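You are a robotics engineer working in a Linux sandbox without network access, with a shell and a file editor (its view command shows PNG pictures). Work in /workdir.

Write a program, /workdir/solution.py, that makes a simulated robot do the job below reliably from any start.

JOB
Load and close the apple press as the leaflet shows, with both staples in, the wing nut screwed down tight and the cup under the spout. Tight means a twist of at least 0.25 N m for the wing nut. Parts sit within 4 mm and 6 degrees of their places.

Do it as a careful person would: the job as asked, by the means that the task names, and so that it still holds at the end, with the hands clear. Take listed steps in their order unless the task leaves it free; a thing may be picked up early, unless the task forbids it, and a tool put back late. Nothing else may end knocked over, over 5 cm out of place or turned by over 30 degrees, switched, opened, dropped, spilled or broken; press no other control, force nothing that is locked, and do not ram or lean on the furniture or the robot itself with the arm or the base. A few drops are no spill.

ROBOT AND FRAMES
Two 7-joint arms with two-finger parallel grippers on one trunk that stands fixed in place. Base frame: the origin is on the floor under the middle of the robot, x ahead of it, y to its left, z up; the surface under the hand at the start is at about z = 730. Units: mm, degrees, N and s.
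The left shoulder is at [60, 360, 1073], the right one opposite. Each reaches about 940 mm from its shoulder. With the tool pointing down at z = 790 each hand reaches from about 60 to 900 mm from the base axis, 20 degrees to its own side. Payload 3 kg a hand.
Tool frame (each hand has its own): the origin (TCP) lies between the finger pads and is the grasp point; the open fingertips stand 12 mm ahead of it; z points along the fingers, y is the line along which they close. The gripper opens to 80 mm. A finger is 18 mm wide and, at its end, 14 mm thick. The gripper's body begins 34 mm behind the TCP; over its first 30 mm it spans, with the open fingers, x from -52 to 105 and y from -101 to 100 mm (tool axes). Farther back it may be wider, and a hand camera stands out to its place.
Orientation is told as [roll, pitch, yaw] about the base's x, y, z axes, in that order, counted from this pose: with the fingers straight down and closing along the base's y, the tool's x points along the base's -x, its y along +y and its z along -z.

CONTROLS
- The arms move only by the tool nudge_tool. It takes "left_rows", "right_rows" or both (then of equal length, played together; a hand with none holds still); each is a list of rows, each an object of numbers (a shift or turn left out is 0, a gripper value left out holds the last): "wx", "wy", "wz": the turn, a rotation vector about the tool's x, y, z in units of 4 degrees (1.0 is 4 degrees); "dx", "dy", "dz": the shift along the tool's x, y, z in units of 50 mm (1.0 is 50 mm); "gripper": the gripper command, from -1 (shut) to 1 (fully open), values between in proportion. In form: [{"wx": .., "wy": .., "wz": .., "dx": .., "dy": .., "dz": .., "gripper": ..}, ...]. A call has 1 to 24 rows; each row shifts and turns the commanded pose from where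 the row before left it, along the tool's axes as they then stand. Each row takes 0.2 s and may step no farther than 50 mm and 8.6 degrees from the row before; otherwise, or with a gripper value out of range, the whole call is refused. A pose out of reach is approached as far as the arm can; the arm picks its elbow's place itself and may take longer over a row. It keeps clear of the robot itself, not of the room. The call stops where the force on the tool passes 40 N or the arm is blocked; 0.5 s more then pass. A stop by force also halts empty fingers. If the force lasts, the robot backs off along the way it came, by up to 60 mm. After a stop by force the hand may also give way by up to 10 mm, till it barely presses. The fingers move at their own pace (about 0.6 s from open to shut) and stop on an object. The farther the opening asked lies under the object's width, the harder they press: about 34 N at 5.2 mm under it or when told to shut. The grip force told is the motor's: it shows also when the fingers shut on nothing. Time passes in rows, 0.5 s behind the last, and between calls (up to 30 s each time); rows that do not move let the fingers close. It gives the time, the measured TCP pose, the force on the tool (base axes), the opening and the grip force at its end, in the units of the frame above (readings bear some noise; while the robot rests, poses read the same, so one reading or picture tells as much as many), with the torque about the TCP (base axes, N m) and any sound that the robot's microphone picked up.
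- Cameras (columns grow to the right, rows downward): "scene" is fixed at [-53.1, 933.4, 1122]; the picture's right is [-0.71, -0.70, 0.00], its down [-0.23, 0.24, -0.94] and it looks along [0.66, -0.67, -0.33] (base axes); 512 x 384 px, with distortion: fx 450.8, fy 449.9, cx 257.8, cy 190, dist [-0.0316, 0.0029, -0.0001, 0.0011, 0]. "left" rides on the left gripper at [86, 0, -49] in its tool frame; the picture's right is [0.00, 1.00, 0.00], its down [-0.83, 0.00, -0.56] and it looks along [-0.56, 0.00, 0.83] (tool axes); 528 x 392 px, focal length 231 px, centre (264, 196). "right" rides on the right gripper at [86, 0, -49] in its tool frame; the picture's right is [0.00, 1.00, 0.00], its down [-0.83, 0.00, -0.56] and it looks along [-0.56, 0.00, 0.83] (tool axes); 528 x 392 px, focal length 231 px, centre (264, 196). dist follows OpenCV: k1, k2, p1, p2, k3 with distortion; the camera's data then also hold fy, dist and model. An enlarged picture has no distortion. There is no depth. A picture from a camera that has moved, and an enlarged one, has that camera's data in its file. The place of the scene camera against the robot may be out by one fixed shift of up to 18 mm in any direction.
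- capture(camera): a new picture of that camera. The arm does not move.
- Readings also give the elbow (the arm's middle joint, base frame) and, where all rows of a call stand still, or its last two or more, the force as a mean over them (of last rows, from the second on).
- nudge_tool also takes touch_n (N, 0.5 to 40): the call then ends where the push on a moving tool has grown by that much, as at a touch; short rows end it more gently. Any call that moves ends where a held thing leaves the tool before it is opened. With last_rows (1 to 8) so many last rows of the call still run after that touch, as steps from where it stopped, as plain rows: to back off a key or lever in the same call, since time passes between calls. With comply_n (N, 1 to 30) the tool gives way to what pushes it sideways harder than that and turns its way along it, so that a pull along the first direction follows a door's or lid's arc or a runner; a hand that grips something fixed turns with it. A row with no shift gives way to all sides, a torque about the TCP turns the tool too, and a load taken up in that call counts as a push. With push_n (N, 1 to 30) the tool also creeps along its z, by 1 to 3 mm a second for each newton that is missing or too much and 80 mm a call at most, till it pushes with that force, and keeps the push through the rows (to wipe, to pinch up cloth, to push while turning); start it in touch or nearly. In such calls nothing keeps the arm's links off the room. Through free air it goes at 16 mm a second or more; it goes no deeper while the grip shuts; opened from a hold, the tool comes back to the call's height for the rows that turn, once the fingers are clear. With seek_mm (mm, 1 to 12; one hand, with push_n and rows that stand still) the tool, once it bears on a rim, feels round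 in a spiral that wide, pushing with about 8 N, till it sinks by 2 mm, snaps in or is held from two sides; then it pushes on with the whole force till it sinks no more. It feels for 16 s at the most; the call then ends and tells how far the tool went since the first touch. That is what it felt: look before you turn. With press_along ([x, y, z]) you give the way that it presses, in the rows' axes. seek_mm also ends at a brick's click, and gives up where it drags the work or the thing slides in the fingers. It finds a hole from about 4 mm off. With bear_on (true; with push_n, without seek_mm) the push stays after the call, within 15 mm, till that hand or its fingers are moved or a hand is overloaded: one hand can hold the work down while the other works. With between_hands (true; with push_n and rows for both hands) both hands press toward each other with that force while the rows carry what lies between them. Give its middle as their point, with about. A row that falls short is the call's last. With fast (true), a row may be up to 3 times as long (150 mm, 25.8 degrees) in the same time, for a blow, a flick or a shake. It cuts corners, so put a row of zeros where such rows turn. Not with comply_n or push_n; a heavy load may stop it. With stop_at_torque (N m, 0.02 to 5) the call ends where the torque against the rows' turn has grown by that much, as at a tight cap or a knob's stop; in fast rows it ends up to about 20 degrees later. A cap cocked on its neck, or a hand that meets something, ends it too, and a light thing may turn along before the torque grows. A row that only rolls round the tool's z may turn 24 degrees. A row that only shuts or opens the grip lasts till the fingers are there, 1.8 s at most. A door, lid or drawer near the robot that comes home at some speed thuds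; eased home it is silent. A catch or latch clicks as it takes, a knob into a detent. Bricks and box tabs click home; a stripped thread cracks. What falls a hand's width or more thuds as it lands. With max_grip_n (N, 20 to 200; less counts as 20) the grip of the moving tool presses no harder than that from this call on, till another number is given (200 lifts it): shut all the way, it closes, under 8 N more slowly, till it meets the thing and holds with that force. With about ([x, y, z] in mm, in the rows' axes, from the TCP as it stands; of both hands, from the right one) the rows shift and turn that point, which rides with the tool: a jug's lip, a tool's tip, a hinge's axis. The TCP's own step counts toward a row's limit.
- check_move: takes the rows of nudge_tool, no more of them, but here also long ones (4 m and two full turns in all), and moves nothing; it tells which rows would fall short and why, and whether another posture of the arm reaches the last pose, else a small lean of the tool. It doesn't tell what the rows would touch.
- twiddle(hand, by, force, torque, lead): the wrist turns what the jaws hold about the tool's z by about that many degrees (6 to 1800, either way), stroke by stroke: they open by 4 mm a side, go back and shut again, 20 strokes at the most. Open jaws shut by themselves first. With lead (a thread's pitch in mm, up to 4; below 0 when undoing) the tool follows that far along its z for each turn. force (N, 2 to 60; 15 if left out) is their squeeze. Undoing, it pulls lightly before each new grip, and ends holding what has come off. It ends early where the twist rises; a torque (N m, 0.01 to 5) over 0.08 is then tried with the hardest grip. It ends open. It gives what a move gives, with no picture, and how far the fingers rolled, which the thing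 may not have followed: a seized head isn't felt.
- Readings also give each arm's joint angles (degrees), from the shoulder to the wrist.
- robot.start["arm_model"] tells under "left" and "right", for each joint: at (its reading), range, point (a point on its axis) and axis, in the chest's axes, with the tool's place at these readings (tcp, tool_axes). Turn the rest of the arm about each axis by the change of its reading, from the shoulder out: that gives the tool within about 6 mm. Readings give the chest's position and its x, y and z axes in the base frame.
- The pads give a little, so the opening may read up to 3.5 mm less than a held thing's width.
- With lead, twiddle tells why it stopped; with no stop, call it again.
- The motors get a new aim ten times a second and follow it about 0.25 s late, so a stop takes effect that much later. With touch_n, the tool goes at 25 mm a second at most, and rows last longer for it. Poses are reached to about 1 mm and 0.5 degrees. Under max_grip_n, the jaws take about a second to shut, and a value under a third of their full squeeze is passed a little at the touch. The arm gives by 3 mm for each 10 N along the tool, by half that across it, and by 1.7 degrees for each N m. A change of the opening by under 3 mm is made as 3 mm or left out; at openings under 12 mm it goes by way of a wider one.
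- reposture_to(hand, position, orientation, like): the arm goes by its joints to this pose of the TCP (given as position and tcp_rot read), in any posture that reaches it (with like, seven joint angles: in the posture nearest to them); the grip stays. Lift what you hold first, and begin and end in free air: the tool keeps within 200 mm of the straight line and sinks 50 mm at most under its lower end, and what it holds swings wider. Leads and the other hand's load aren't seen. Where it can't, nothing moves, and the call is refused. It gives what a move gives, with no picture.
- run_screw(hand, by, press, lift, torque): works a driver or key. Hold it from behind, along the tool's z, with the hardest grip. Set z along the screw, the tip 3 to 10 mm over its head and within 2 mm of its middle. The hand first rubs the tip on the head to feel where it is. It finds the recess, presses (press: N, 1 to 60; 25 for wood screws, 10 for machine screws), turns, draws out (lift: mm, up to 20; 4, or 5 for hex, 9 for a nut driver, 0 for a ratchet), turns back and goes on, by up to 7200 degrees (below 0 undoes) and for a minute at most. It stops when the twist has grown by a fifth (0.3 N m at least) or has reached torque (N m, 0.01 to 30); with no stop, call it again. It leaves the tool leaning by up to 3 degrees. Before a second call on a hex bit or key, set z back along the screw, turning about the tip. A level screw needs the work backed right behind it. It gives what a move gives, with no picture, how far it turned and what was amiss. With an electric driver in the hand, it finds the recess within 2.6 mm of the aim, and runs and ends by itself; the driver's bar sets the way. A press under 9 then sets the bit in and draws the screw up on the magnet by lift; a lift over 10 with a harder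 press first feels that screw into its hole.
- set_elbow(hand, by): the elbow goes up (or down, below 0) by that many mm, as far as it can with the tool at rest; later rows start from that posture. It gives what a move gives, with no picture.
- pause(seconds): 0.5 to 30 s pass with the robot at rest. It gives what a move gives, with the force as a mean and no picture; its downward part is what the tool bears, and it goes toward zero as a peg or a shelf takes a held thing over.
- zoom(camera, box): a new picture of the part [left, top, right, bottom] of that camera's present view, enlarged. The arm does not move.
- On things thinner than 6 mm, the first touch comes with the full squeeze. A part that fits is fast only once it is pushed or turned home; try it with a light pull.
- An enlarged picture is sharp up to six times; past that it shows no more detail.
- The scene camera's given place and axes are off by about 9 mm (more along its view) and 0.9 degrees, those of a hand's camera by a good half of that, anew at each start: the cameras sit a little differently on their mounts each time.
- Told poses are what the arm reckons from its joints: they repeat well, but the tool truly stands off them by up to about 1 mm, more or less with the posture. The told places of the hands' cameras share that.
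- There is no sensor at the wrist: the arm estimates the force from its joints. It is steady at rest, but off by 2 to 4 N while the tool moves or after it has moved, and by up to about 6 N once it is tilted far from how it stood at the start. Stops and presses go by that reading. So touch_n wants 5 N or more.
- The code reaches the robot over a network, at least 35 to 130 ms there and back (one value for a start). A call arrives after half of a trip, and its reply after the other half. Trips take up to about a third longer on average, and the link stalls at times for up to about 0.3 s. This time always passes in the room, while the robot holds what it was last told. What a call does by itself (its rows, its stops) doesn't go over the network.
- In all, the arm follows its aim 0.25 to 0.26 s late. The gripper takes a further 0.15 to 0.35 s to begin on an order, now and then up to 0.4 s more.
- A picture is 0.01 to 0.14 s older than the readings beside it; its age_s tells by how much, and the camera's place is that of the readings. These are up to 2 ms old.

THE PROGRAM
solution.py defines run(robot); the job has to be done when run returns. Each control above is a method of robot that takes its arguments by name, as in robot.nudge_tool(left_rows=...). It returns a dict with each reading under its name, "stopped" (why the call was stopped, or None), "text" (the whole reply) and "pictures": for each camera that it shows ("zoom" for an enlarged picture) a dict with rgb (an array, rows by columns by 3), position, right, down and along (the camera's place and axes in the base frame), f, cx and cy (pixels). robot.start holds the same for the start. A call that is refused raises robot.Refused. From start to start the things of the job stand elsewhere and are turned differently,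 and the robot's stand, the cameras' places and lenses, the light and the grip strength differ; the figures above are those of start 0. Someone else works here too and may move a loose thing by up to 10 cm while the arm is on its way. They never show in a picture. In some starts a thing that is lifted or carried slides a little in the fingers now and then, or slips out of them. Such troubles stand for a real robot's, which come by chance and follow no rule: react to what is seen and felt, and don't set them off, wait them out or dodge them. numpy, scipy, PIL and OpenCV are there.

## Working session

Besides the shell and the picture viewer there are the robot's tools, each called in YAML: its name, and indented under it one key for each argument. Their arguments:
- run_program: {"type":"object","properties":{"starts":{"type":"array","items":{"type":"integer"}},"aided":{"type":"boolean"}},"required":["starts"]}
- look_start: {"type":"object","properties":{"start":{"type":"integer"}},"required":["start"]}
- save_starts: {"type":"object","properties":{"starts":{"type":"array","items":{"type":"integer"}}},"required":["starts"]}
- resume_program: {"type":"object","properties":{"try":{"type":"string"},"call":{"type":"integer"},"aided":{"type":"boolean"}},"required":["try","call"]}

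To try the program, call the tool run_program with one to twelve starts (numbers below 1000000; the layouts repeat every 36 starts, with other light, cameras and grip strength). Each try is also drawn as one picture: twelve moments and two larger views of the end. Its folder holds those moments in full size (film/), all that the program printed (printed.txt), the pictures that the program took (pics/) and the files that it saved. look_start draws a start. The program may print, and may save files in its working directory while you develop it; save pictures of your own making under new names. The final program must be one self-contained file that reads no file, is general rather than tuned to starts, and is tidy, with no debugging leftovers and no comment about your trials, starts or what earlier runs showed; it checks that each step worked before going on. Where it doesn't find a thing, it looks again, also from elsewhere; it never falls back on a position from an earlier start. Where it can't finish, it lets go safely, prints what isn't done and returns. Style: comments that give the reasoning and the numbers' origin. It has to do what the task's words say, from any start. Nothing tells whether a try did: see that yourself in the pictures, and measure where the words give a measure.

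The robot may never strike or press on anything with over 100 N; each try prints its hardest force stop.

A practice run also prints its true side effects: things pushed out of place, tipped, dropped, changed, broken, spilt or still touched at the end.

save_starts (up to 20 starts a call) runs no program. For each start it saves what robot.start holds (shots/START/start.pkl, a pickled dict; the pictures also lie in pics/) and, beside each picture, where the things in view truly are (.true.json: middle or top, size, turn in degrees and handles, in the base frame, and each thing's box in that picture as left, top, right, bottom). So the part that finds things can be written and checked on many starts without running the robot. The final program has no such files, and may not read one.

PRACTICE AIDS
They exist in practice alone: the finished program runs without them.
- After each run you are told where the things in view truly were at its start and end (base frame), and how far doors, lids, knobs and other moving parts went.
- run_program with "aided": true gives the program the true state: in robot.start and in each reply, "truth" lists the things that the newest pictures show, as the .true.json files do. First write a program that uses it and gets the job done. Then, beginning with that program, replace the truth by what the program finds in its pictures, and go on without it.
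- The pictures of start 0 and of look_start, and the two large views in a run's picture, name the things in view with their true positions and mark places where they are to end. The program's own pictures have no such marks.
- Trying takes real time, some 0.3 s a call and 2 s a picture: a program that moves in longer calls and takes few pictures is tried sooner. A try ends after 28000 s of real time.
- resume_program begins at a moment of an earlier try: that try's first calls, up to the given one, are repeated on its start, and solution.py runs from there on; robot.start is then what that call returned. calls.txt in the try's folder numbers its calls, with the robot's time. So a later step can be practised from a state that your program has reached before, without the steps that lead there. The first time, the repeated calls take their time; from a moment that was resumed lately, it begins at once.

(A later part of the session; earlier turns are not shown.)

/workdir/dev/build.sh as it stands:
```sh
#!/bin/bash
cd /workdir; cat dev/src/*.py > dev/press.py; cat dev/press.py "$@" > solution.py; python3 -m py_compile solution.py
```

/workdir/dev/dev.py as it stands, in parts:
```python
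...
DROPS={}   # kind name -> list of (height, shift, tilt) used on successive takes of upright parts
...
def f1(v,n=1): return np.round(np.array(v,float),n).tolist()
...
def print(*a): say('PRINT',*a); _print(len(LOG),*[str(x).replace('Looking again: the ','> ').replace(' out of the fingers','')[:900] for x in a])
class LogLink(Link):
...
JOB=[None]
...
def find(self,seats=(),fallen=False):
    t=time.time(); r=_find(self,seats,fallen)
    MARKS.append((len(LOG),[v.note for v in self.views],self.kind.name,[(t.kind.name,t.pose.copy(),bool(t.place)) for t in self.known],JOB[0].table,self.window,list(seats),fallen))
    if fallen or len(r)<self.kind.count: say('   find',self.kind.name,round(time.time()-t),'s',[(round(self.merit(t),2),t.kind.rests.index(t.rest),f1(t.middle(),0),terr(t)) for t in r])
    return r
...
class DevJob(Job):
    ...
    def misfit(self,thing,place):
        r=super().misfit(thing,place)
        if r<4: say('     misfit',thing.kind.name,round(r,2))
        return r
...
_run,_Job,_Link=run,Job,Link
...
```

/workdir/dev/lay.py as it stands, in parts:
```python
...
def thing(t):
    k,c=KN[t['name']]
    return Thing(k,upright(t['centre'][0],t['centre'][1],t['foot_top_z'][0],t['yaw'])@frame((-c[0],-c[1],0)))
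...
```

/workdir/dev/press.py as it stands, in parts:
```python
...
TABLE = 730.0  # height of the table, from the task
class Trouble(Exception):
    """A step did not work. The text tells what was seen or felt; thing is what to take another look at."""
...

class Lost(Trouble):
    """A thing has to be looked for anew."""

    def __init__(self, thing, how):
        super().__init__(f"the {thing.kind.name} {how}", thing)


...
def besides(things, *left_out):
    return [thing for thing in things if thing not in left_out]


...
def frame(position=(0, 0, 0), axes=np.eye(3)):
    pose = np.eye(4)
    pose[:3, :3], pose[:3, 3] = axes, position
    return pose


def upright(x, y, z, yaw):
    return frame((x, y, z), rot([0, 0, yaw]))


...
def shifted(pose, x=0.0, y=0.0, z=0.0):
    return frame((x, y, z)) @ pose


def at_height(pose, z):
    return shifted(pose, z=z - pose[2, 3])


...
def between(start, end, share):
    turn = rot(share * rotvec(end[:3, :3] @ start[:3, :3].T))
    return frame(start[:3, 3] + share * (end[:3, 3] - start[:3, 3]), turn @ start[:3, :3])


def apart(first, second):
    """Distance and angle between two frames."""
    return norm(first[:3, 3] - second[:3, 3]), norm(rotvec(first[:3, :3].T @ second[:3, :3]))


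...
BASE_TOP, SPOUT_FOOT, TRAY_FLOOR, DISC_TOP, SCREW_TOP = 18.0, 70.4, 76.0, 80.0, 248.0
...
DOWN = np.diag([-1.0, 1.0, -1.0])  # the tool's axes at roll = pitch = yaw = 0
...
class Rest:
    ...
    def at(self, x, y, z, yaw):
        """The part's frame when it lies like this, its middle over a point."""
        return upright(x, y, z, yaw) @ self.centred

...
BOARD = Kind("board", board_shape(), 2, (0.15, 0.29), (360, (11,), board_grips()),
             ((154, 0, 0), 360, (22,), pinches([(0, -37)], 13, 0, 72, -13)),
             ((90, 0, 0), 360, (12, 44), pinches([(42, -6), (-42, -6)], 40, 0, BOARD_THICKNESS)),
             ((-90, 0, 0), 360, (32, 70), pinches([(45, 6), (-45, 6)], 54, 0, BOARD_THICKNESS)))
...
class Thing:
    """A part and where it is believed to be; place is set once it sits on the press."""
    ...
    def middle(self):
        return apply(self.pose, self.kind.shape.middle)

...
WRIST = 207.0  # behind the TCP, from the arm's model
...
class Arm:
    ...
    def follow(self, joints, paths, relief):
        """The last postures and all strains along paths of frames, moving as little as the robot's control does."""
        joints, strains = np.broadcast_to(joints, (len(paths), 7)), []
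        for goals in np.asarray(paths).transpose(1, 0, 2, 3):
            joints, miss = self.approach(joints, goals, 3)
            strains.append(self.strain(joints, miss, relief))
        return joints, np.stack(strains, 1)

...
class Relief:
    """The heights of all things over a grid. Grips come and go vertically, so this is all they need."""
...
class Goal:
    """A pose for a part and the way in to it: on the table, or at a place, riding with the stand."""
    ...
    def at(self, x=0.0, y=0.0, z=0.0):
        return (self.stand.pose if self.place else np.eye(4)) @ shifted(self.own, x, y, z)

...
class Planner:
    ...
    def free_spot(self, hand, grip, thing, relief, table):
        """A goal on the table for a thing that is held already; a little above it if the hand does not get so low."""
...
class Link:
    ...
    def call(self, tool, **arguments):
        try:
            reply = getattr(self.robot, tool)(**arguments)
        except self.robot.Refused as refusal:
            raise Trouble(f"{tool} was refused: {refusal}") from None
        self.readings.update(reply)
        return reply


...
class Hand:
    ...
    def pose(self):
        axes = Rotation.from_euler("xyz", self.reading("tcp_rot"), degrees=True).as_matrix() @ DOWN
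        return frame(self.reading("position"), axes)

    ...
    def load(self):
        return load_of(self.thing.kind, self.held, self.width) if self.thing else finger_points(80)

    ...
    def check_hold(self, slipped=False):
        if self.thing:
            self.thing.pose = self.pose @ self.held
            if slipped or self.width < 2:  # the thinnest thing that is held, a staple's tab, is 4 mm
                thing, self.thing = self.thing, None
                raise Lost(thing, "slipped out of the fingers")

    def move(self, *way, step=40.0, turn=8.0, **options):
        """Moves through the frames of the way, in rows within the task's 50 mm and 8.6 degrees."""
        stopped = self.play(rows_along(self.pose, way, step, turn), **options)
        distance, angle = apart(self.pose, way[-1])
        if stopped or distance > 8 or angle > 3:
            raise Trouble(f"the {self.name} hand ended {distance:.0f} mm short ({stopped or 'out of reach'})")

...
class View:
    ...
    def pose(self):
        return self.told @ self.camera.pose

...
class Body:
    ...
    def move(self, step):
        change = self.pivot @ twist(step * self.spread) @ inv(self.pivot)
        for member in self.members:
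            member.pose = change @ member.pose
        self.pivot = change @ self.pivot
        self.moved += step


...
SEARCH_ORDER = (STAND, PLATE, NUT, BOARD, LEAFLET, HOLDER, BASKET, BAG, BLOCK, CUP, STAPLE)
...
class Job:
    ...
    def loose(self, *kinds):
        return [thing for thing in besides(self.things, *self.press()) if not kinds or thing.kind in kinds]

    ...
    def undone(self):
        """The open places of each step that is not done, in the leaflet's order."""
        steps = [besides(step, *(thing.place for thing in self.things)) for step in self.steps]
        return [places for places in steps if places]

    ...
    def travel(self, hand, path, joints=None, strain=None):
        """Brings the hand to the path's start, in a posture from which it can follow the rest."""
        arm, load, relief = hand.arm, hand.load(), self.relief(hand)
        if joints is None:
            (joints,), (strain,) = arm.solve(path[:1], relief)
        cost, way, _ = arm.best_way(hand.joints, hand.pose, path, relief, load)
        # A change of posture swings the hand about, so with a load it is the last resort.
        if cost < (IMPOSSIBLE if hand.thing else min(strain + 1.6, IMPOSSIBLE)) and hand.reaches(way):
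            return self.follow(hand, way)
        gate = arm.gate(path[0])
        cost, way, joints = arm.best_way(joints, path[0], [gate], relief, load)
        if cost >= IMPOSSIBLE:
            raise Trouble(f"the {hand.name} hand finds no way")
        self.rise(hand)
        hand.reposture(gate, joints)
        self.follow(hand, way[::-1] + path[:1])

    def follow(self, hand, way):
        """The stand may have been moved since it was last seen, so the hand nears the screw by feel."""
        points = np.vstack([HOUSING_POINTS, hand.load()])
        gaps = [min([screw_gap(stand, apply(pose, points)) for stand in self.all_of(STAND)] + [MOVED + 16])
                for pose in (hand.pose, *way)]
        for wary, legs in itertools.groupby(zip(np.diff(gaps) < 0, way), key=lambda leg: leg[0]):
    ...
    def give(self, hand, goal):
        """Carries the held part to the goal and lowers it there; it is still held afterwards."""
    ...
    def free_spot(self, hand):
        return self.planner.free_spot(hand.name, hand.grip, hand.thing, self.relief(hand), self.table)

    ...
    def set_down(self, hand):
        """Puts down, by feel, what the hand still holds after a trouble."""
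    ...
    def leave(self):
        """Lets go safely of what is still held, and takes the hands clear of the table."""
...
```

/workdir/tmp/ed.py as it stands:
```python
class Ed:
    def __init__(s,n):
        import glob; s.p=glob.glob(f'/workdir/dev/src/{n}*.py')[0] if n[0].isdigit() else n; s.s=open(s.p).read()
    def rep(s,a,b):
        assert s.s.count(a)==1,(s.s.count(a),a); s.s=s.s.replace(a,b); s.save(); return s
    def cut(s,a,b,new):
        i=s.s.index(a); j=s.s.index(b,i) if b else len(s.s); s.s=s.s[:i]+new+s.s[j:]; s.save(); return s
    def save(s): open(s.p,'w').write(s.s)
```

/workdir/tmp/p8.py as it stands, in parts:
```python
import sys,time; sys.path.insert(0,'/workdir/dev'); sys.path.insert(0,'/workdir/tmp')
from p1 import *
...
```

```bash
cd /workdir; export OMP_NUM_THREADS=1 OPENBLAS_NUM_THREADS=1; awk '$1>=772 && $1<=826' runs/047_start324/dev.txt | cut -c1-230 | grep -v "loc \|held "; python3 - <<'EOF'
import pickle,numpy as np
LOG=pickle.load(open('runs/047_start324/log.pkl','rb'))[0]
for i in list(range(806,824))+list(range(849,862)):
    t,a,d=LOG[i]; h='right' if 'right_rows' in a or a.get('hand')=='right' or a.get('camera')=='right' else 'left'
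    print(i+1,t,h,len(a.get(h+'_rows',[])),d.get(h+'_position'),d.get(h+'_tcp_rot'),d.get(h+'_joint angles'),d.get('stopped'))
EOF
grep -n "refus" runs/047_start324/calls.txt | head -3; sed -n 1,128p dev/src/30_planning.py
```

```text
772      misfit staple 0.23
772      misfit staple 0.54
772      misfit board 0.55
772    find board 41 s [(np.float64(1.04), 3, [830.0, 411.0, 766.0], 'err [-0.0, 0.6, 1.1] 0.3 tilt 90.0/90')]
772 missing []
772 PRINT rest 3 board
772 == board rest 3 left lean 0 roll 0 skew 0 cost 3.9 MEET z310 lean 45 place [830.0, 411.0, 766.0] grip [-45.0, 8.0, 6.0] t 1277.3
782      grasp left w 11.6 of 12.0 off 0.4 F [-0.4, -0.7, -0.2]
791       reposture right 
803      grasp right w 13.9 of 14.5 off 0.4 F [1.8, -1.1, -3.2]
809       reposture left 
812 PRINT Looking again: reposture_to was refused: it found no way there; nothing moved.
814       check: right hand would fall short: row 15, 16 (row 15: the arm would meet the other arm; short by 24.0 mm and 0.0 degrees; no clear posture reaches the last pose from here; it does with the tool turned by [11.0, 7.0, -8
816       reposture right LOADED
817 PRINT Looking again: the right hand ended 92 mm short (out of reach).
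819       check: right hand would fall short: row 10, 11, 12, 13, 14 (row 10: the arm would meet the other arm; short by 11.0 mm and 0.0 degrees; no clear posture reaches the last pose from here; it does with the tool turned by [1
820 PRINT Looking again: reposture_to was refused: it found no way there; nothing moved.
822 PRINT Looking again: reposture_to was refused: it found no way there; nothing moved.
824       check: right hand would fall short: row 13, 14 (row 13: the arm would meet the other arm; short by 10.0 mm and 0.0 degrees; no clear posture reaches the last pose from here; it does with the tool turned by [11.0, 7.0, -8
825 PRINT Looking again: reposture_to was refused: it found no way there; nothing moved.
807 nudge_tool left 4 [585.6, 137.2, 1091.9] [15.5, 58.9, 73.1] [34.8, 22.3, -34.4, 97.4, 58.7, 105.8, 56.5] None
808 nudge_tool left 16 [473.4, 150.4, 1087.9] [15.5, 59.1, 73.2] [40.0, 0.3, -33.7, 123.7, 50.1, 93.9, 56.0] None
809 reposture_to left 0 [270.0, 620.1, 1088.0] [0.1, 0.2, -30.1] [-43.9, -40.2, -6.4, 152.8, -4.6, 67.3, -77.0] None
810 nudge_tool left 17 [269.7, 620.1, 1160.5] [0.0, 0.0, -30.0] [-42.9, -41.6, -6.3, 143.0, -4.3, 78.4, -76.8] None
811 capture right 0 None None None None
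812 nudge_tool right 16 [453.8, -69.2, 1088.3] [-44.3, -44.9, -179.8] [9.3, 0.0, 7.5, 124.3, 54.5, 87.1, -163.7] None
813 nudge_tool right 4 [453.4, -69.7, 1128.0] [-44.2, -44.9, -179.8] [9.0, -2.7, 7.1, 122.0, 54.4, 90.6, -160.0] None
814 check_move right 16 None None None None
815 nudge_tool right 16 [454.1, -68.8, 1087.9] [-44.3, -44.9, -179.8] [9.3, 0.1, 7.5, 124.3, 54.5, 87.1, -163.7] None
816 reposture_to right 0 [223.4, -13.1, 1088.1] [0.5, 45.2, 90.6] [61.1, -1.3, 11.1, 117.7, -12.8, 107.0, -17.1] None
817 nudge_tool right 17 [273.0, 138.1, 906.9] [0.5, 45.2, 90.1] [32.5, 52.6, 54.0, 86.2, -40.7, 109.7, 5.4] None
818 nudge_tool right 4 [272.6, 137.7, 947.1] [0.6, 45.2, 90.1] [32.1, 49.2, 55.1, 85.2, -38.5, 112.9, 4.2] None
819 check_move right 16 None None None None
820 nudge_tool right 16 [222.5, -14.2, 1087.9] [0.4, 45.2, 90.2] [-22.9, 11.0, 98.8, 117.3, -18.3, 109.7, -8.4] None
821 nudge_tool right 4 [223.1, -14.2, 1128.4] [0.4, 45.1, 90.2] [-25.9, 14.1, 103.9, 112.8, -19.5, 116.1, -7.1] None
822 nudge_tool right 16 [222.9, -14.1, 1087.2] [0.4, 45.1, 90.2] [-22.3, 11.7, 98.4, 117.3, -18.7, 109.7, -8.0] None
823 nudge_tool right 4 [223.3, -14.2, 1127.5] [0.4, 45.1, 90.2] [-25.5, 14.5, 103.6, 112.9, -19.7, 116.1, -6.9] None
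824 check_move right 16 None None None None
850 nudge_tool right 16 [223.2, -14.6, 1087.4] [0.4, 45.1, 90.2] [-23.8, 10.4, 99.4, 117.5, -18.0, 109.3, -9.0] None
851 nudge_tool right 4 [223.2, -14.4, 1128.0] [0.4, 45.1, 90.2] [-26.5, 13.7, 104.4, 113.0, -19.3, 115.9, -7.5] None
852 nudge_tool right 16 [222.8, -13.6, 1086.5] [0.4, 45.1, 90.2] [-23.6, 9.7, 99.0, 117.5, -17.7, 109.1, -9.4] None
853 nudge_tool right 24 [222.0, -14.8, 968.3] [0.4, 45.2, 90.2] [2.5, 20.5, 72.4, 125.4, -24.9, 96.2, 0.2] None
854 nudge_tool right 24 [222.1, -14.8, 848.9] [0.5, 45.1, 90.2] [14.5, 36.6, 57.7, 126.5, -36.8, 86.9, 10.1] None
855 nudge_tool right 24 [221.5, -14.7, 757.6] [0.3, 45.2, 90.2] [77.4, 33.0, -6.4, 126.1, -10.9, 64.8, -10.7] stopped in row 21 (right hand): the force on the tool changed by as much as was asked; the commanded pose now lies on the row's line, as far along as the tool got
856 nudge_tool right 1 [221.4, -14.8, 757.6] [0.4, 45.2, 90.2] [77.4, 33.0, -6.4, 126.2, -10.9, 64.8, -10.7] None
857 nudge_tool right 1 [221.4, -14.8, 757.6] [0.4, 45.2, 90.2] [77.4, 33.0, -6.4, 126.2, -10.9, 64.8, -10.7] None
858 nudge_tool right 6 [221.5, -15.5, 818.0] [0.3, 45.2, 90.2] [77.2, 24.2, -6.1, 128.5, -11.6, 71.2, -11.3] None
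859 nudge_tool right 16 [221.1, -15.2, 1088.1] [0.1, 45.3, 89.9] [75.3, -1.7, -2.8, 118.2, -12.9, 107.0, -16.3] None
860 nudge_tool right 16 [221.1, -15.2, 1088.0] [0.1, 45.3, 90.0] [75.3, -1.7, -2.8, 118.2, -12.9, 107.0, -16.3] None
861 reposture_to right 0 [269.9, -619.9, 1088.2] [0.0, 0.0, 29.8] [-44.0, -40.2, -6.3, 152.8, -4.4, 67.4, -76.9] None
862 nudge_tool right 17 [270.2, -620.2, 1159.4] [0.0, 0.1, 30.3] [-42.9, -41.5, -6.3, 143.1, -4.3, 78.3, -77.0] None

# ---------------------------------------------------------------- reach and room

WRIST = 207.0  # behind the TCP, from the arm's model
# Balls of 62 mm radius cover wrist and forearm with some 10 mm to spare:
# so far towards the elbow, and so far to the side of its shell.
BULK, BALLS = 62.0, np.array([(0, 0), (0, 70), (75, 70), (150, 40), (220, 0), (300, 0)])
IMPOSSIBLE = 50.0  # the cost of a frame that the arm cannot reach


class Arm:
    """The arm's kinematics from robot.start["arm_model"], for many postures at a time."""

    def __init__(self, start, hand):
        model = start["arm_model"][hand]
        chest = frame(start["chest position"], np.array(start["chest axes"]).T)
        self.at = np.array(model["at"], float)
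        self.low, self.high = np.array(model["range"], float).T
        self.low[3] = 36  # the elbow's bend at which the arm is fully stretched
        self.points = apply(chest, model["point"])
        self.axes = np.array(model["axis"]) @ chest[:3, :3].T
        self.axes /= norm(self.axes, axis=1)[:, None]
        self.tool = chest @ frame(model["tcp"], Rotation.from_matrix(np.array(model["tool_axes"]).T).as_matrix())
        self.shoulder = self.points[0]
        mirror = np.sign(self.axes[4] @ (self.points[5] - self.points[3]))  # the two arms are mirror images
        self.balls = mirror * BALLS * [-1, 1]
        self.columns = np.array([apply(chest, start["arm_model"][side]["point"][0])[:2] for side in HANDS])
        self.easy = np.array([0, 10, 0, 110, 0, 70, (self.low[6] + self.high[6]) / 2])  # elbow up, tool down

    def forward(self, joints):
        """The tool's frame, and a point and the direction of each joint's axis."""
        turn, shift = np.tile(np.eye(3), (len(joints), 1, 1)), np.zeros((len(joints), 3))
        points, axes = [], []
        for point, axis, angle in zip(self.points, self.axes, np.radians(joints - self.at).T):
            points.append(turn @ point + shift)
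            axes.append(turn @ axis)
            cross = np.cross(np.eye(3), axis)
            turn = turn @ (np.eye(3) + np.sin(angle)[:, None, None] * cross
                           + (1 - np.cos(angle))[:, None, None] * (cross @ cross))
            shift = points[-1] - turn @ point
        tool = np.tile(np.eye(4), (len(joints), 1, 1))
        tool[:, :3, :3], tool[:, :3, 3] = turn @ self.tool[:3, :3], turn @ self.tool[:3, 3] + shift
        return tool, np.stack(points, 1), np.stack(axes, 1)

    def clear(self, tools):
        """Whether hand and wrist keep off the columns, 180 mm thick, that the two arms stand on."""
        probes = np.array([[0, 100, -70], [0, -100, -70], [110, 0, -50], [0, 0, -WRIST], [0, 0, -WRIST - 70]])
        points = np.einsum("nij,kj->nki", tools[:, :2, :3], probes) + tools[:, None, :2, 3]
        return (norm(points[:, :, None] - self.columns, axis=3).min(2) > [135, 135, 135, 195, 185]).all(1)

    def approach(self, joints, goals, rounds, relax=0.0):
        """Damped least squares towards the goals; relax eases the posture meanwhile.

        Gives the joints and what is left of the way in mm (a degree counts as 5 mm).
        """
        for left in range(rounds, -1, -1):
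            tool, points, axes = self.forward(joints)
            turn = Rotation.from_matrix(goals[:, :3, :3] @ tool[:, :3, :3].transpose(0, 2, 1)).as_rotvec()
            error = np.hstack([(goals[:, :3, 3] - tool[:, :3, 3]) / 300, turn])
            if left == 0:
                return joints, np.where(self.clear(goals), 300 * norm(error, axis=1), np.inf)
            jacobian = np.concatenate([np.cross(axes, tool[:, None, :3, 3] - points) / 300, axes], 2)
            stuck = np.minimum(joints - self.low, self.high - joints) < 0.5
            pull = np.zeros_like(joints)
            if left > 3:  # the last rounds are left to the goal alone
                near = np.clip(25 - (joints - self.low), 0, 25) - np.clip(25 - (self.high - joints), 0, 25)
                pull = relax * np.radians((self.easy - joints) * [0.1, 0.3, 1, 0, 0.15, 0.1, 0] + near)
            weighted = jacobian * np.where(stuck, 0.1, 1)[..., None]
            wanted = error - np.einsum("nji,nj->ni", jacobian, pull)
            gram = jacobian.transpose(0, 2, 1) @ weighted + 3e-4 * np.eye(6)
            step = np.degrees(pull + (weighted @ np.linalg.solve(gram, wanted[..., None]))[..., 0])
            step *= np.minimum(1, 20 / (np.abs(step).max(1, keepdims=True) + 1e-9))
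            joints = np.clip(joints + step, self.low, self.high)

    def strain(self, joints, miss, relief):
        """0 for an easy posture, more near the joints' ends or with the forearm near a thing, else infinite."""
        # The robot's control picks the elbow's place itself, so a joint is wanted some 25 degrees from its ends.
        room = np.minimum(joints - self.low, self.high - joints)
        tight = (np.clip(1 - room / [25, 25, 25, 22, 25, 25, 25], 0, 1) ** 2).max(1)
        elbow_out = np.abs(np.sin(np.radians(joints[:, 1])) * np.sin(np.radians(joints[:, 2])))
        _, points, axes = self.forward(joints)
        gap = relief.distance(points[:, 5, None] + self.balls @ axes[:, 4:6]).min(1) - BULK
        near = 3 * np.clip(1 - gap / 45, 0, 1) ** 2 + np.clip(10 - gap, 0, 14)
        cost = 3 * tight + 1.5 * elbow_out + (joints[:, 4] / 120) ** 2 + near
        return np.where((miss < 1.5) & (room.min(1) > 1.5) & (gap > -4), cost, np.inf)

    def solve(self, goals, relief):
        """An elbow-up posture for each goal, and its strain."""
        goals = np.asarray(goals)
        wrist = goals[:, :3, 3] - WRIST * goals[:, :3, 2] - self.shoulder
        bearing = np.degrees(np.arctan2(wrist[:, 1], wrist[:, 0]))
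        heading = np.degrees(np.arctan2(-goals[:, 0, 1], goals[:, 1, 1]))
        seed = np.tile(self.easy, (len(goals), 1))
        seed[:, 0] = bearing * np.sign(self.axes[0, 2])
        seed[:, 6] += wrap((heading - bearing) * np.sign(self.axes[6, 2]) - self.easy[6])
        joints, miss = self.approach(np.clip(seed, self.low + 5, self.high - 5), goals, 30, relax=0.3)
        return joints, self.strain(joints, miss, relief)

    def follow(self, joints, paths, relief):
        """The last postures and all strains along paths of frames, moving as little as the robot's control does."""
        joints, strains = np.broadcast_to(joints, (len(paths), 7)), []
        for goals in np.asarray(paths).transpose(1, 0, 2, 3):
            joints, miss = self.approach(joints, goals, 3)
            strains.append(self.strain(joints, miss, relief))
        return joints, np.stack(strains, 1)

    def best_way(self, joints, start, path, relief, load):
        """The easiest way from start to a path that the arm then follows: its cost, its frames, the last posture."""
        ways, costs = zip(*ways_over(relief, start, path[0], load))
        postures, strains = self.follow(joints, [way + path for way in ways], relief)
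        beyond = np.isinf(strains)
        strains[beyond] = 0
        costs = costs + IMPOSSIBLE * beyond.sum(1) + strains[:, -len(path):].max(1) + 0.3 * strains.max(1)
        best = costs.argmin()
        return costs[best], ways[best], postures[best]

    def roll_room(self, joints):
        """How far the tool can still roll forwards about its z, till the last joint is 30 degrees from its end."""
        forwards = self.axes[6] @ self.tool[:3, 2] > 0
        return (self.high[6] - joints[6] if forwards else joints[6] - self.low[6]) - 30

    def gate(self, pose):
        """A frame turned like this one, within easy reach and 110 mm above the screw."""
        wrist = (pose[:3, 3] - WRIST * pose[:3, 2] - self.shoulder)[:2]
        pull = wrist * (np.clip(norm(wrist), 330, 520) / norm(wrist) - 1)  # the elbow is half bent there
        return shifted(at_height(pose, TABLE + SCREW_TOP + 110), *pull)
```

```bash
cd /workdir; export OMP_NUM_THREADS=1 OPENBLAS_NUM_THREADS=1; grep -l "refused" runs/0[34]*/printed.txt | while read f; do echo $f $(grep -c refused $f); done; grep -h "short (" runs/0[34]*/printed.txt | cut -c1-110 | sed 's/^[0-9]* //' | sed 's/[0-9]\+ mm/N mm/' | sort | uniq -c; grep -B6 -A4 refused runs/045_start321/dev.txt runs/045_start319/dev.txt -h | cut -c1-200 | grep -v "loc \|held \|misfit"; sed -n 188,260p dev/src/30_planning.py
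```

```text
runs/045_start319/printed.txt 1
runs/045_start321/printed.txt 1
runs/047_start324/printed.txt 15
      2    raise Trouble(f"the {self.name} hand ended {distance:.0f} mm short ({stopped or 'out of reach'})")
      2   the right hand ended N mm short (stopped in row 2 (right hand): the held thing left the tool; the commanded
      1 <run_path>.Trouble: the right hand ended N mm short (stopped in row 3 (right hand): the held thing left the t
      1 <run_path>.Trouble: the right hand ended N mm short (stopped in row 7 (right hand): the held thing left the to
      1 > right hand ended N mm short (out of reach).
459      grasp left w 9.5 of 9 off 0.4 F [-1.1, 1.0, -0.3]
468 PRINT Looking again: reposture_to was refused: it found no way there; nothing moved.
474      lower True [-0.6, -0.5, 0.7] w 9.5 F [4.1, 0.5, 0.8]
482 look around basket half [356.0, 56.0, 774.0]
488       reposture right 
--
315      grasp right w 9.4 of 9 off 0.3 F [0.0, -0.7, 1.3]
324 PRINT Looking again: reposture_to was refused: it found no way there; nothing moved.
329      lower True [0.5, -1.4, -0.2] w 9.3 F [-1.4, -2.8, 2.5]
337 look around basket half [306.0, -150.0, 774.0]

HOVER = 60.0  # the look before a grip is taken from this far above it
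LIFT = 40.0  # a part is lifted straight by this much; that draws a staple out of its holder
RELEASE = 8.0  # the jaws open by this much to let go
OPENINGS = (26.0, 12.0)  # and by this much more than the part's width to take it
DETOUR = 2.5  # the cost of putting a part down on the way, on the scale of strain and crowding
AWKWARD = 6.5  # a detour is weighed once the straight transfer costs more than this
DESPERATE = 16.0  # and dragging once that does too
FRICTION = 0.45  # of wood or cloth on a table top
MEETING_POINTS = ((490, -60, TABLE + 180), (490, -30, TABLE + 280), (490, 0, TABLE + 380))  # both arms reach here
WAIT = 220.0  # the hands wait this far back from where they meet
# A way at best stays above the tallest loose part wherever that may stand. For more cost it
# goes as high as the screw, for the forearm's sake, or hugs the table, for the reach's.
FLOORS = ((TABLE + BASKET_HEIGHT, 0.0), (TABLE + SCREW_TOP, 0.3), (TABLE, 0.8))


class Goal:
    """A pose for a part and the way in to it: on the table, or at a place, riding with the stand."""

    def __init__(self, pose, place=None, stand=None):
        self.own, self.place, self.stand = pose, place, stand
        self.entry, self.rise, self.fall = (place.entry, place.rise, place.fall) if place else ((0, 0), LIFT, 0.0)

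    def at(self, x=0.0, y=0.0, z=0.0):
        return (self.stand.pose if self.place else np.eye(4)) @ shifted(self.own, x, y, z)

    def above(self):
        return self.at(z=self.rise)

    def outside(self):
        return self.at(*self.entry, self.rise)

    def crowding(self, grip, relief):
        """The worst crowding of the hand where it lets go and on its level way in."""
        cost = relief.crowding(self.at(z=self.fall) @ grip.tool, min(grip.span + RELEASE, 80))
        for share in np.linspace(1, 0, int(norm(self.entry) / 8), endpoint=False):
            if np.isfinite(cost):
                tool = self.at(*share * np.array(self.entry), self.rise) @ grip.tool
                cost = max(cost, relief.crowding(tool, grip.span))
        return cost

    def paths(self, start, grip, load, relief):
        """The tool's paths from a grip at start to the release, with their costs."""
        for way, cost in ways_over(relief, shifted(start, z=LIFT), self.outside() @ grip.tool, load):
            yield [*way, self.above() @ grip.tool, self.at() @ grip.tool], cost


class Drag(Goal):
    """A pose to which a part is drawn over the table, by shut fingers that bear on its top."""

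    def paths(self, start, grip, load, relief):
        path = [between(start, self.at() @ grip.tool, share) for share in np.linspace(0.1, 1, 10)]
        if all(np.isfinite(relief.crowding(tool, 0)) for tool in path):
            yield path, 0.0


class Flip(Goal):
    """A pose to which the plate is rolled over, held by its rim, if it lies upside down."""

    def way(self, start):
        """Under the rim, over the top with the disc hanging 12 mm clear, and down till its far rim meets the table."""
        ahead = facing(start)
        under = shifted(start, *14 * ahead)
        across = (self.own[:3, 3] + 36 * ahead - under[:3, 3]) * [1, 1, 0]  # the plate ends 36 mm behind the TCP
        over = []
        for share in np.linspace(0, 1, 9):
            # The far rim hangs 95 mm from the TCP, which starts 45 mm above the table.
            up = 95 * np.cos(np.radians(SCOOP * (1 - 2 * share))) + 12 - 45
            roll = rot(2 * SCOOP * share * np.cross(ahead, [0, 0, -1]))
            over.append(frame(under[:3, 3] + share * across + [0, 0, up], roll @ start[:3, :3]))
        return [under, *over, shifted(over[-1], z=-12)]

    def paths(self, start, grip, load, relief):
```

```bash
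cd /workdir; export OMP_NUM_THREADS=1 OPENBLAS_NUM_THREADS=1; cat > tmp/edit15.py <<'EOF'
import sys; sys.path.insert(0,'/workdir/tmp')
from ed import Ed
Ed('10').rep('''class Lost(Trouble):
''','''class Refusal(Trouble):
    """The robot has refused a call, and nothing has moved."""


class Lost(Trouble):
''')
Ed('40').rep('raise Trouble(f"{tool} was refused','raise Refusal(f"{tool} was refused')
Ed('30').rep('''        return shifted(at_height(pose, TABLE + SCREW_TOP + 110), *pull)
''','''        return shifted(at_height(pose, TABLE + SCREW_TOP + 110), *pull)

    def ahead(self, pose):
        """The frame swung about the shoulder till the wrist is straight ahead of it, well away from the trunk."""
        x, y, _ = pose[:3, 3] - WRIST * pose[:3, 2] - self.shoulder
        return upright(*self.shoulder, -np.degrees(np.arctan2(y, x))) @ frame(-self.shoulder) @ pose
''')
Ed('60').rep('''        hand.reposture(gate, joints)
        self.follow(''','''        try:
            hand.reposture(gate, joints)
        except Refusal:
            # From a roomy spot, and with the fingers straight down in between, the way is easier to find.
            hand.move(arm.ahead(hand.pose))
            hand.reposture(frame(hand.pose[:3, 3], DOWN), arm.easy)
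            hand.reposture(gate, joints)
        self.follow(''')
EOF
python3 tmp/edit15.py; cat > dev/res.py <<'EOF'

# resume with the job's state rebuilt from a logged try (DEV ONLY)
def rebuilt(robot,run,call,holder=None,kind=None):
    L,N,model,M=pickle.load(open(f'/workdir/runs/{run}/log.pkl','rb'))
    KINDS={k.name:k for k in SEARCH_ORDER}; rd={}
    for _,_,d in L[:call]: rd.update(d)
    rd.update(robot.start); rd['arm_model']=model; link=LogLink(robot); link.readings=rd
    JOB[0]=job=DevJob(link); job.table=[m for m in M if m[0]<=call][-1][4]
    for n in N:
        if n[0]<=call: c=job.hands[n[1]].camera; c.pose,c.tint=n[4],n[5]; last=n
    job.things=[Thing(KINDS[a],b) for a,b,c in last[6]]
    for t,(a,b,c) in zip(job.things,last[6]):
        if c: t.place=min((p for s in job.steps for p in s if p.kind is t.kind),key=lambda p:_Job.misfit(job,t,p))
    if holder:
        h=job.hands[holder]; assert last[1]==holder
        h.thing=min(job.loose(kind),key=lambda t:norm(t.middle()-last[2][:3,3])); h.held=inv(last[2])@h.thing.pose
        h.grip=min((g for _,g in kind.upright.choices),key=lambda g:sum(apart(g.tool,inv(h.held)))); h.check_hold()
    return job
_repo=Hand.reposture
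def reposture(self,goal,joints):
    try: _repo(self,goal,joints); print('repo ok',f1(goal[:3,3],0),f1(joints,0),f1(self.joints,0))
    except Refusal: print('repo REFUSED from',f1(self.pose[:3,3],0),f1(self.joints,0),'to',f1(goal[:3,3],0),f1(joints,0)); raise
Hand.reposture=reposture
def run(robot):
    job=rebuilt(robot,*STATE); hand=job.hands[STATE[2]]
    try: TEST(job,hand)
    except Exception: print(traceback.format_exc()[-700:])
EOF
cat > dev/x3.py <<'EOF'
STATE=('047_start324',811,'right',BOARD)
def TEST(job,hand):
    place=job.undone()[0][0]; goal=Goal(place.pose,place,job.stand)
    job.give(hand,goal); print('down',f1(hand.pose[:3,3]))
EOF
./dev/build.sh dev/dev.py dev/res.py dev/x3.py; awk '$1>=806 && $1<=832' runs/047_start324/calls.txt | tr '\n' ';'
```

```text
806 1357.4 s nudge_tool;807 1358.8 s nudge_tool;808 1362.8 s nudge_tool;809 1366.6 s reposture_to;810 1370.6 s nudge_tool;811 1370.6 s capture;812 1374.8 s nudge_tool;813 1377.0 s nudge_tool;814 1377.4 s check_move;815 1381.2 s nudge_tool;816 1386.6 s reposture_to;817 1391.1 s nudge_tool;818 1393.2 s nudge_tool;819 1393.6 s check_move;820 1397.5 s nudge_tool;821 1399.7 s nudge_tool;822 1403.9 s nudge_tool;823 1406.1 s nudge_tool;824 1406.5 s check_move;825 1410.4 s nudge_tool;826 1412.6 s nudge_tool;827 1416.8 s nudge_tool;828 1419.0 s nudge_tool;829 1419.4 s check_move;830 1423.3 s nudge_tool;831 1425.5 s nudge_tool;832 1425.9 s check_move;
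```

resume_program:
  try: "047_start324"
  call: 811
  aided: true

```text
start 324: the program ran to its end; ended at 1403 s after 16 calls; force stops 0; side effects: ap board1 is still touched; picture: runs/048_start324/film.png
truly, at the start (base frame, mm): press stand middle [591.0, 139.0, 854.0], turned -92.0 degrees; basket half middle [393.0, 391.0, 774.0], turned 170.0 degrees; pomace bag middle [857.0, 457.0, 767.0], turned -70.0 degrees; press board middle [636.0, -147.0, 744.0], turned -75.0 degrees; basket staple middle [658.0, 661.0, 764.0], turned -58.0 degrees; press block middle [526.0, -132.0, 741.0], turned 173.0 degrees; press block middle [413.0, 106.0, 741.0], turned 165.0 degrees; basket half middle [858.0, 221.0, 774.0], turned -102.0 degrees; pomace bag middle [652.0, 436.0, 767.0], turned 105.0 degrees; press board middle [747.0, -122.0, 744.0], turned -90.0 degrees; basket staple middle [605.0, 628.0, 764.0], turned -58.0 degrees; press block middle [350.0, -44.0, 741.0], turned 17.0 degrees; press block middle [597.0, -281.0, 741.0], turned -96.0 degrees; thrust plate middle [504.0, -362.0, 740.0], turned 175.0 degrees; juice cup middle [368.0, 652.0, 752.0], turned -159.0 degrees; wing nut middle [647.0, -375.0, 745.0], turned -33.0 degrees
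truly, at the end (base frame, mm): press stand middle [591.0, 139.0, 854.0], turned -92.0 degrees; basket half middle [636.0, 178.0, 850.0], turned -92.0 degrees; pomace bag middle [637.0, 178.0, 847.0], turned -92.0 degrees; press board middle [555.0, 182.0, 898.0], turned 88.0 degrees; basket staple middle [597.0, 275.0, 880.0], turned 87.0 degrees; press block middle [526.0, -132.0, 741.0], turned 173.0 degrees; press block middle [413.0, 106.0, 741.0], turned 165.0 degrees; basket half middle [549.0, 181.0, 850.0], turned 88.0 degrees; pomace bag middle [549.0, 181.0, 847.0], turned 88.0 degrees; press board middle [630.0, 178.0, 898.0], turned -92.0 degrees; press block middle [350.0, -44.0, 741.0], turned 17.0 degrees; press block middle [597.0, -281.0, 741.0], turned -96.0 degrees; juice cup middle [368.0, 652.0, 752.0], turned -159.0 degrees; wing nut middle [647.0, -375.0, 745.0], turned -33.0 degrees; leaflet middle [903.0, -121.0, 863.0], turned -88.0 degrees
1 repo REFUSED from [453.0, -69.0, 1088.0] [9.0, 0.0, 8.0, 124.0, 55.0, 87.0, -164.0] to [507.0, 63.0, 1088.0] [29.0, 1.0, 9.0, 124.0, 59.0, 38.0, 88.0]
3 repo ok [520.0, -192.0, 1088.0] [0.0, 10.0, 0.0, 110.0, 0.0, 70.0, -45.0] [-27.0, -15.0, 44.0, 128.0, 12.0, 64.0, 11.0]
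4 repo ok [507.0, 63.0, 1088.0] [29.0, 1.0, 9.0, 124.0, 59.0, 38.0, 88.0] [16.0, 1.0, 23.0, 124.0, 59.0, 38.0, 88.0]
15 down [633.6, 168.0, 913.0]
```

```bash
cd /workdir; export OMP_NUM_THREADS=1 OPENBLAS_NUM_THREADS=1; cat > tmp/edit16.py <<'EOF'
import sys; sys.path.insert(0,'/workdir/tmp')
from ed import Ed
Ed('40').rep('''frame in the tool's

    def reading''','''frame in the tool's
        self.aims = []  # that thing at each free spot that the hand has made for with it

    def reading''').rep('''        self.thing, self.grip, self.held = thing, grip, inv(self.pose) @ thing.pose
''','''        self.thing, self.grip, self.held, self.aims = thing, grip, inv(self.pose) @ thing.pose, []
''')
Ed('60').rep('''        return self.planner.free_spot(hand.name, hand.grip, hand.thing, self.relief(hand), self.table)
''','''        """A goal on the table for the held part. One that was aimed at before has not worked, so it counts as taken."""
        relief = Relief(besides(self.things, hand.thing) + hand.aims)
        goal = self.planner.free_spot(hand.name, hand.grip, hand.thing, relief, self.table)
        hand.aims.append(Thing(hand.thing.kind, goal.at()))
        return goal
''')
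EOF
python3 tmp/edit16.py; cat > dev/x3.py <<'EOF'
STATE=('047_start324',823,'right',BOARD)
def TEST(job,hand):
    for k in range(5):
        try: print(job.set_down(hand),f1(hand.aims[-1].middle(),0)); break
        except Trouble as t: print(t,f1(hand.aims[-1].middle(),0))
    job.leave()
EOF
./dev/build.sh dev/dev.py dev/res.py dev/x3.py; awk 'length>120' dev/press.py
```

```text
(no output)
```

resume_program:
  try: "047_start324"
  call: 823
  aided: true

```text
start 324: the program ran to its end; ended at 1454 s after 22 calls; force stops 0; side effects: none; picture: runs/049_start324/film.png
truly, at the start (base frame, mm): press stand middle [591.0, 139.0, 854.0], turned -92.0 degrees; basket half middle [393.0, 391.0, 774.0], turned 170.0 degrees; pomace bag middle [857.0, 457.0, 767.0], turned -70.0 degrees; press board middle [636.0, -147.0, 744.0], turned -75.0 degrees; basket staple middle [658.0, 661.0, 764.0], turned -58.0 degrees; press block middle [526.0, -132.0, 741.0], turned 173.0 degrees; press block middle [413.0, 106.0, 741.0], turned 165.0 degrees; basket half middle [858.0, 221.0, 774.0], turned -102.0 degrees; pomace bag middle [652.0, 436.0, 767.0], turned 105.0 degrees; press board middle [747.0, -122.0, 744.0], turned -90.0 degrees; basket staple middle [605.0, 628.0, 764.0], turned -58.0 degrees; press block middle [350.0, -44.0, 741.0], turned 17.0 degrees; press block middle [597.0, -281.0, 741.0], turned -96.0 degrees; thrust plate middle [504.0, -362.0, 740.0], turned 175.0 degrees; juice cup middle [368.0, 652.0, 752.0], turned -159.0 degrees; wing nut middle [647.0, -375.0, 745.0], turned -33.0 degrees
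truly, at the end (base frame, mm): press stand middle [591.0, 139.0, 854.0], turned -92.0 degrees; basket half middle [636.0, 178.0, 850.0], turned -92.0 degrees; pomace bag middle [637.0, 178.0, 847.0], turned -92.0 degrees; press board middle [555.0, 182.0, 898.0], turned 88.0 degrees; basket staple middle [597.0, 275.0, 880.0], turned 87.0 degrees; press block middle [526.0, -132.0, 741.0], turned 173.0 degrees; press block middle [413.0, 106.0, 741.0], turned 165.0 degrees; basket half middle [549.0, 181.0, 850.0], turned 88.0 degrees; pomace bag middle [549.0, 181.0, 847.0], turned 88.0 degrees; press board middle [316.0, -373.0, 744.0], turned 30.0 degrees; basket staple middle [589.0, 86.0, 880.0], turned 87.0 degrees; press block middle [350.0, -44.0, 741.0], turned 17.0 degrees; press block middle [597.0, -281.0, 741.0], turned -96.0 degrees; thrust plate middle [504.0, -362.0, 740.0], turned 175.0 degrees; juice cup middle [368.0, 652.0, 752.0], turned -159.0 degrees; wing nut middle [647.0, -375.0, 745.0], turned -33.0 degrees
3 repo REFUSED from [223.0, -15.0, 1088.0] [-23.0, 12.0, 99.0, 117.0, -19.0, 110.0, -8.0] to [223.0, -13.0, 1088.0] [68.0, -1.0, 4.0, 118.0, -13.0, 107.0, -17.0]
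4 repo REFUSED from [438.0, -406.0, 1088.0] [-83.0, 41.0, 99.0, 115.0, -32.0, 121.0, 14.0] to [438.0, -406.0, 1088.0] [0.0, 10.0, 0.0, 110.0, 0.0, 70.0, -45.0]
4 reposture_to was refused: it found no way there; nothing moved [296.0, 186.0, 744.0]
14 the board was put down [318.0, -374.0, 744.0]
19 repo ok [270.0, -620.0, 1088.0] [-46.0, -40.0, -5.0, 153.0, -3.0, 67.0, -78.0] [-44.0, -40.0, -6.0, 153.0, -4.0, 67.0, -77.0]
```

```bash
cd /workdir; export OMP_NUM_THREADS=1 OPENBLAS_NUM_THREADS=1; cat > tmp/edit17.py <<'EOF'
import sys; sys.path.insert(0,'/workdir/tmp')
from ed import Ed
Ed('40').rep('''    def jaws(self, opening):
''','''    def raise_elbow(self):
        self.link.call("set_elbow", hand=self.name, by=150)
        self.check_hold()

    def jaws(self, opening):
''')
Ed('60').rep('''            # From a roomy spot, and with the fingers straight down in between, the way is easier to find.
            hand.move(arm.ahead(hand.pose))
''','''            # The robot finds a way more easily from a roomy spot, elbow up, and with the fingers down in between.
            hand.move(arm.ahead(hand.pose))
            hand.raise_elbow()
''')
EOF
python3 tmp/edit17.py; ./dev/build.sh dev/dev.py dev/res.py dev/x3.py; awk 'length>120' dev/press.py
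```

```text
(no output)
```

resume_program:
  try: "047_start324"
  call: 823
  aided: true

```text
start 324: the program ran to its end; ended at 1459 s after 24 calls; force stops 0; side effects: none; picture: runs/050_start324/film.png
truly, at the start (base frame, mm): press stand middle [591.0, 139.0, 854.0], turned -92.0 degrees; basket half middle [393.0, 391.0, 774.0], turned 170.0 degrees; pomace bag middle [857.0, 457.0, 767.0], turned -70.0 degrees; press board middle [636.0, -147.0, 744.0], turned -75.0 degrees; basket staple middle [658.0, 661.0, 764.0], turned -58.0 degrees; press block middle [526.0, -132.0, 741.0], turned 173.0 degrees; press block middle [413.0, 106.0, 741.0], turned 165.0 degrees; basket half middle [858.0, 221.0, 774.0], turned -102.0 degrees; pomace bag middle [652.0, 436.0, 767.0], turned 105.0 degrees; press board middle [747.0, -122.0, 744.0], turned -90.0 degrees; basket staple middle [605.0, 628.0, 764.0], turned -58.0 degrees; press block middle [350.0, -44.0, 741.0], turned 17.0 degrees; press block middle [597.0, -281.0, 741.0], turned -96.0 degrees; thrust plate middle [504.0, -362.0, 740.0], turned 175.0 degrees; juice cup middle [368.0, 652.0, 752.0], turned -159.0 degrees; wing nut middle [647.0, -375.0, 745.0], turned -33.0 degrees
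truly, at the end (base frame, mm): press stand middle [591.0, 139.0, 854.0], turned -92.0 degrees; basket half middle [636.0, 178.0, 850.0], turned -92.0 degrees; pomace bag middle [637.0, 178.0, 847.0], turned -92.0 degrees; press board middle [555.0, 182.0, 898.0], turned 88.0 degrees; basket staple middle [597.0, 275.0, 880.0], turned 87.0 degrees; press block middle [526.0, -132.0, 741.0], turned 173.0 degrees; press block middle [413.0, 106.0, 741.0], turned 165.0 degrees; basket half middle [549.0, 181.0, 850.0], turned 88.0 degrees; pomace bag middle [549.0, 181.0, 847.0], turned 88.0 degrees; press board middle [272.0, -158.0, 744.0], turned 90.0 degrees; basket staple middle [589.0, 86.0, 880.0], turned 87.0 degrees; press block middle [350.0, -44.0, 741.0], turned 17.0 degrees; press block middle [597.0, -281.0, 741.0], turned -96.0 degrees; thrust plate middle [504.0, -362.0, 740.0], turned 175.0 degrees; juice cup middle [368.0, 652.0, 752.0], turned -159.0 degrees; wing nut middle [647.0, -375.0, 745.0], turned -33.0 degrees
3 repo REFUSED from [223.0, -14.0, 1088.0] [-22.0, 12.0, 99.0, 117.0, -19.0, 110.0, -8.0] to [223.0, -13.0, 1088.0] [68.0, -1.0, 4.0, 118.0, -13.0, 107.0, -17.0]
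6 repo ok [440.0, -405.0, 1088.0] [0.0, 10.0, 0.0, 110.0, 0.0, 70.0, -45.0] [-6.0, -30.0, -0.0, 146.0, -0.0, 64.0, -7.0]
7 repo ok [223.0, -13.0, 1088.0] [68.0, -1.0, 4.0, 118.0, -13.0, 107.0, -17.0] [63.0, -1.0, 10.0, 118.0, -13.0, 107.0, -17.0]
8 the right hand ended 101 mm short (out of reach) [296.0, 186.0, 744.0]
18 the board was put down [274.0, -156.0, 744.0]
```

```bash
cd /workdir; cat > dev/cfg6.py <<'EOF'
_r=np.random.default_rng()
DROPS.update({k:[(0,float(_r.uniform(0.1,1)),0) if _r.random()<p else None for _ in range(n)] for k,n,p in (('bag',2,.4),('basket half',2,.4),('staple',2,.6),('board',2,.5),('block',4,.4),('thrust plate',1,.6),('wing nut',1,.6),('cup',1,.6))})
EOF
./dev/build.sh; cp solution.py dev/solution_v10.py; rm -rf dev/src_v10; cp -r dev/src dev/src_v10; ./dev/build.sh dev/dev.py dev/cfg6.py
```

```text
(no output)
```

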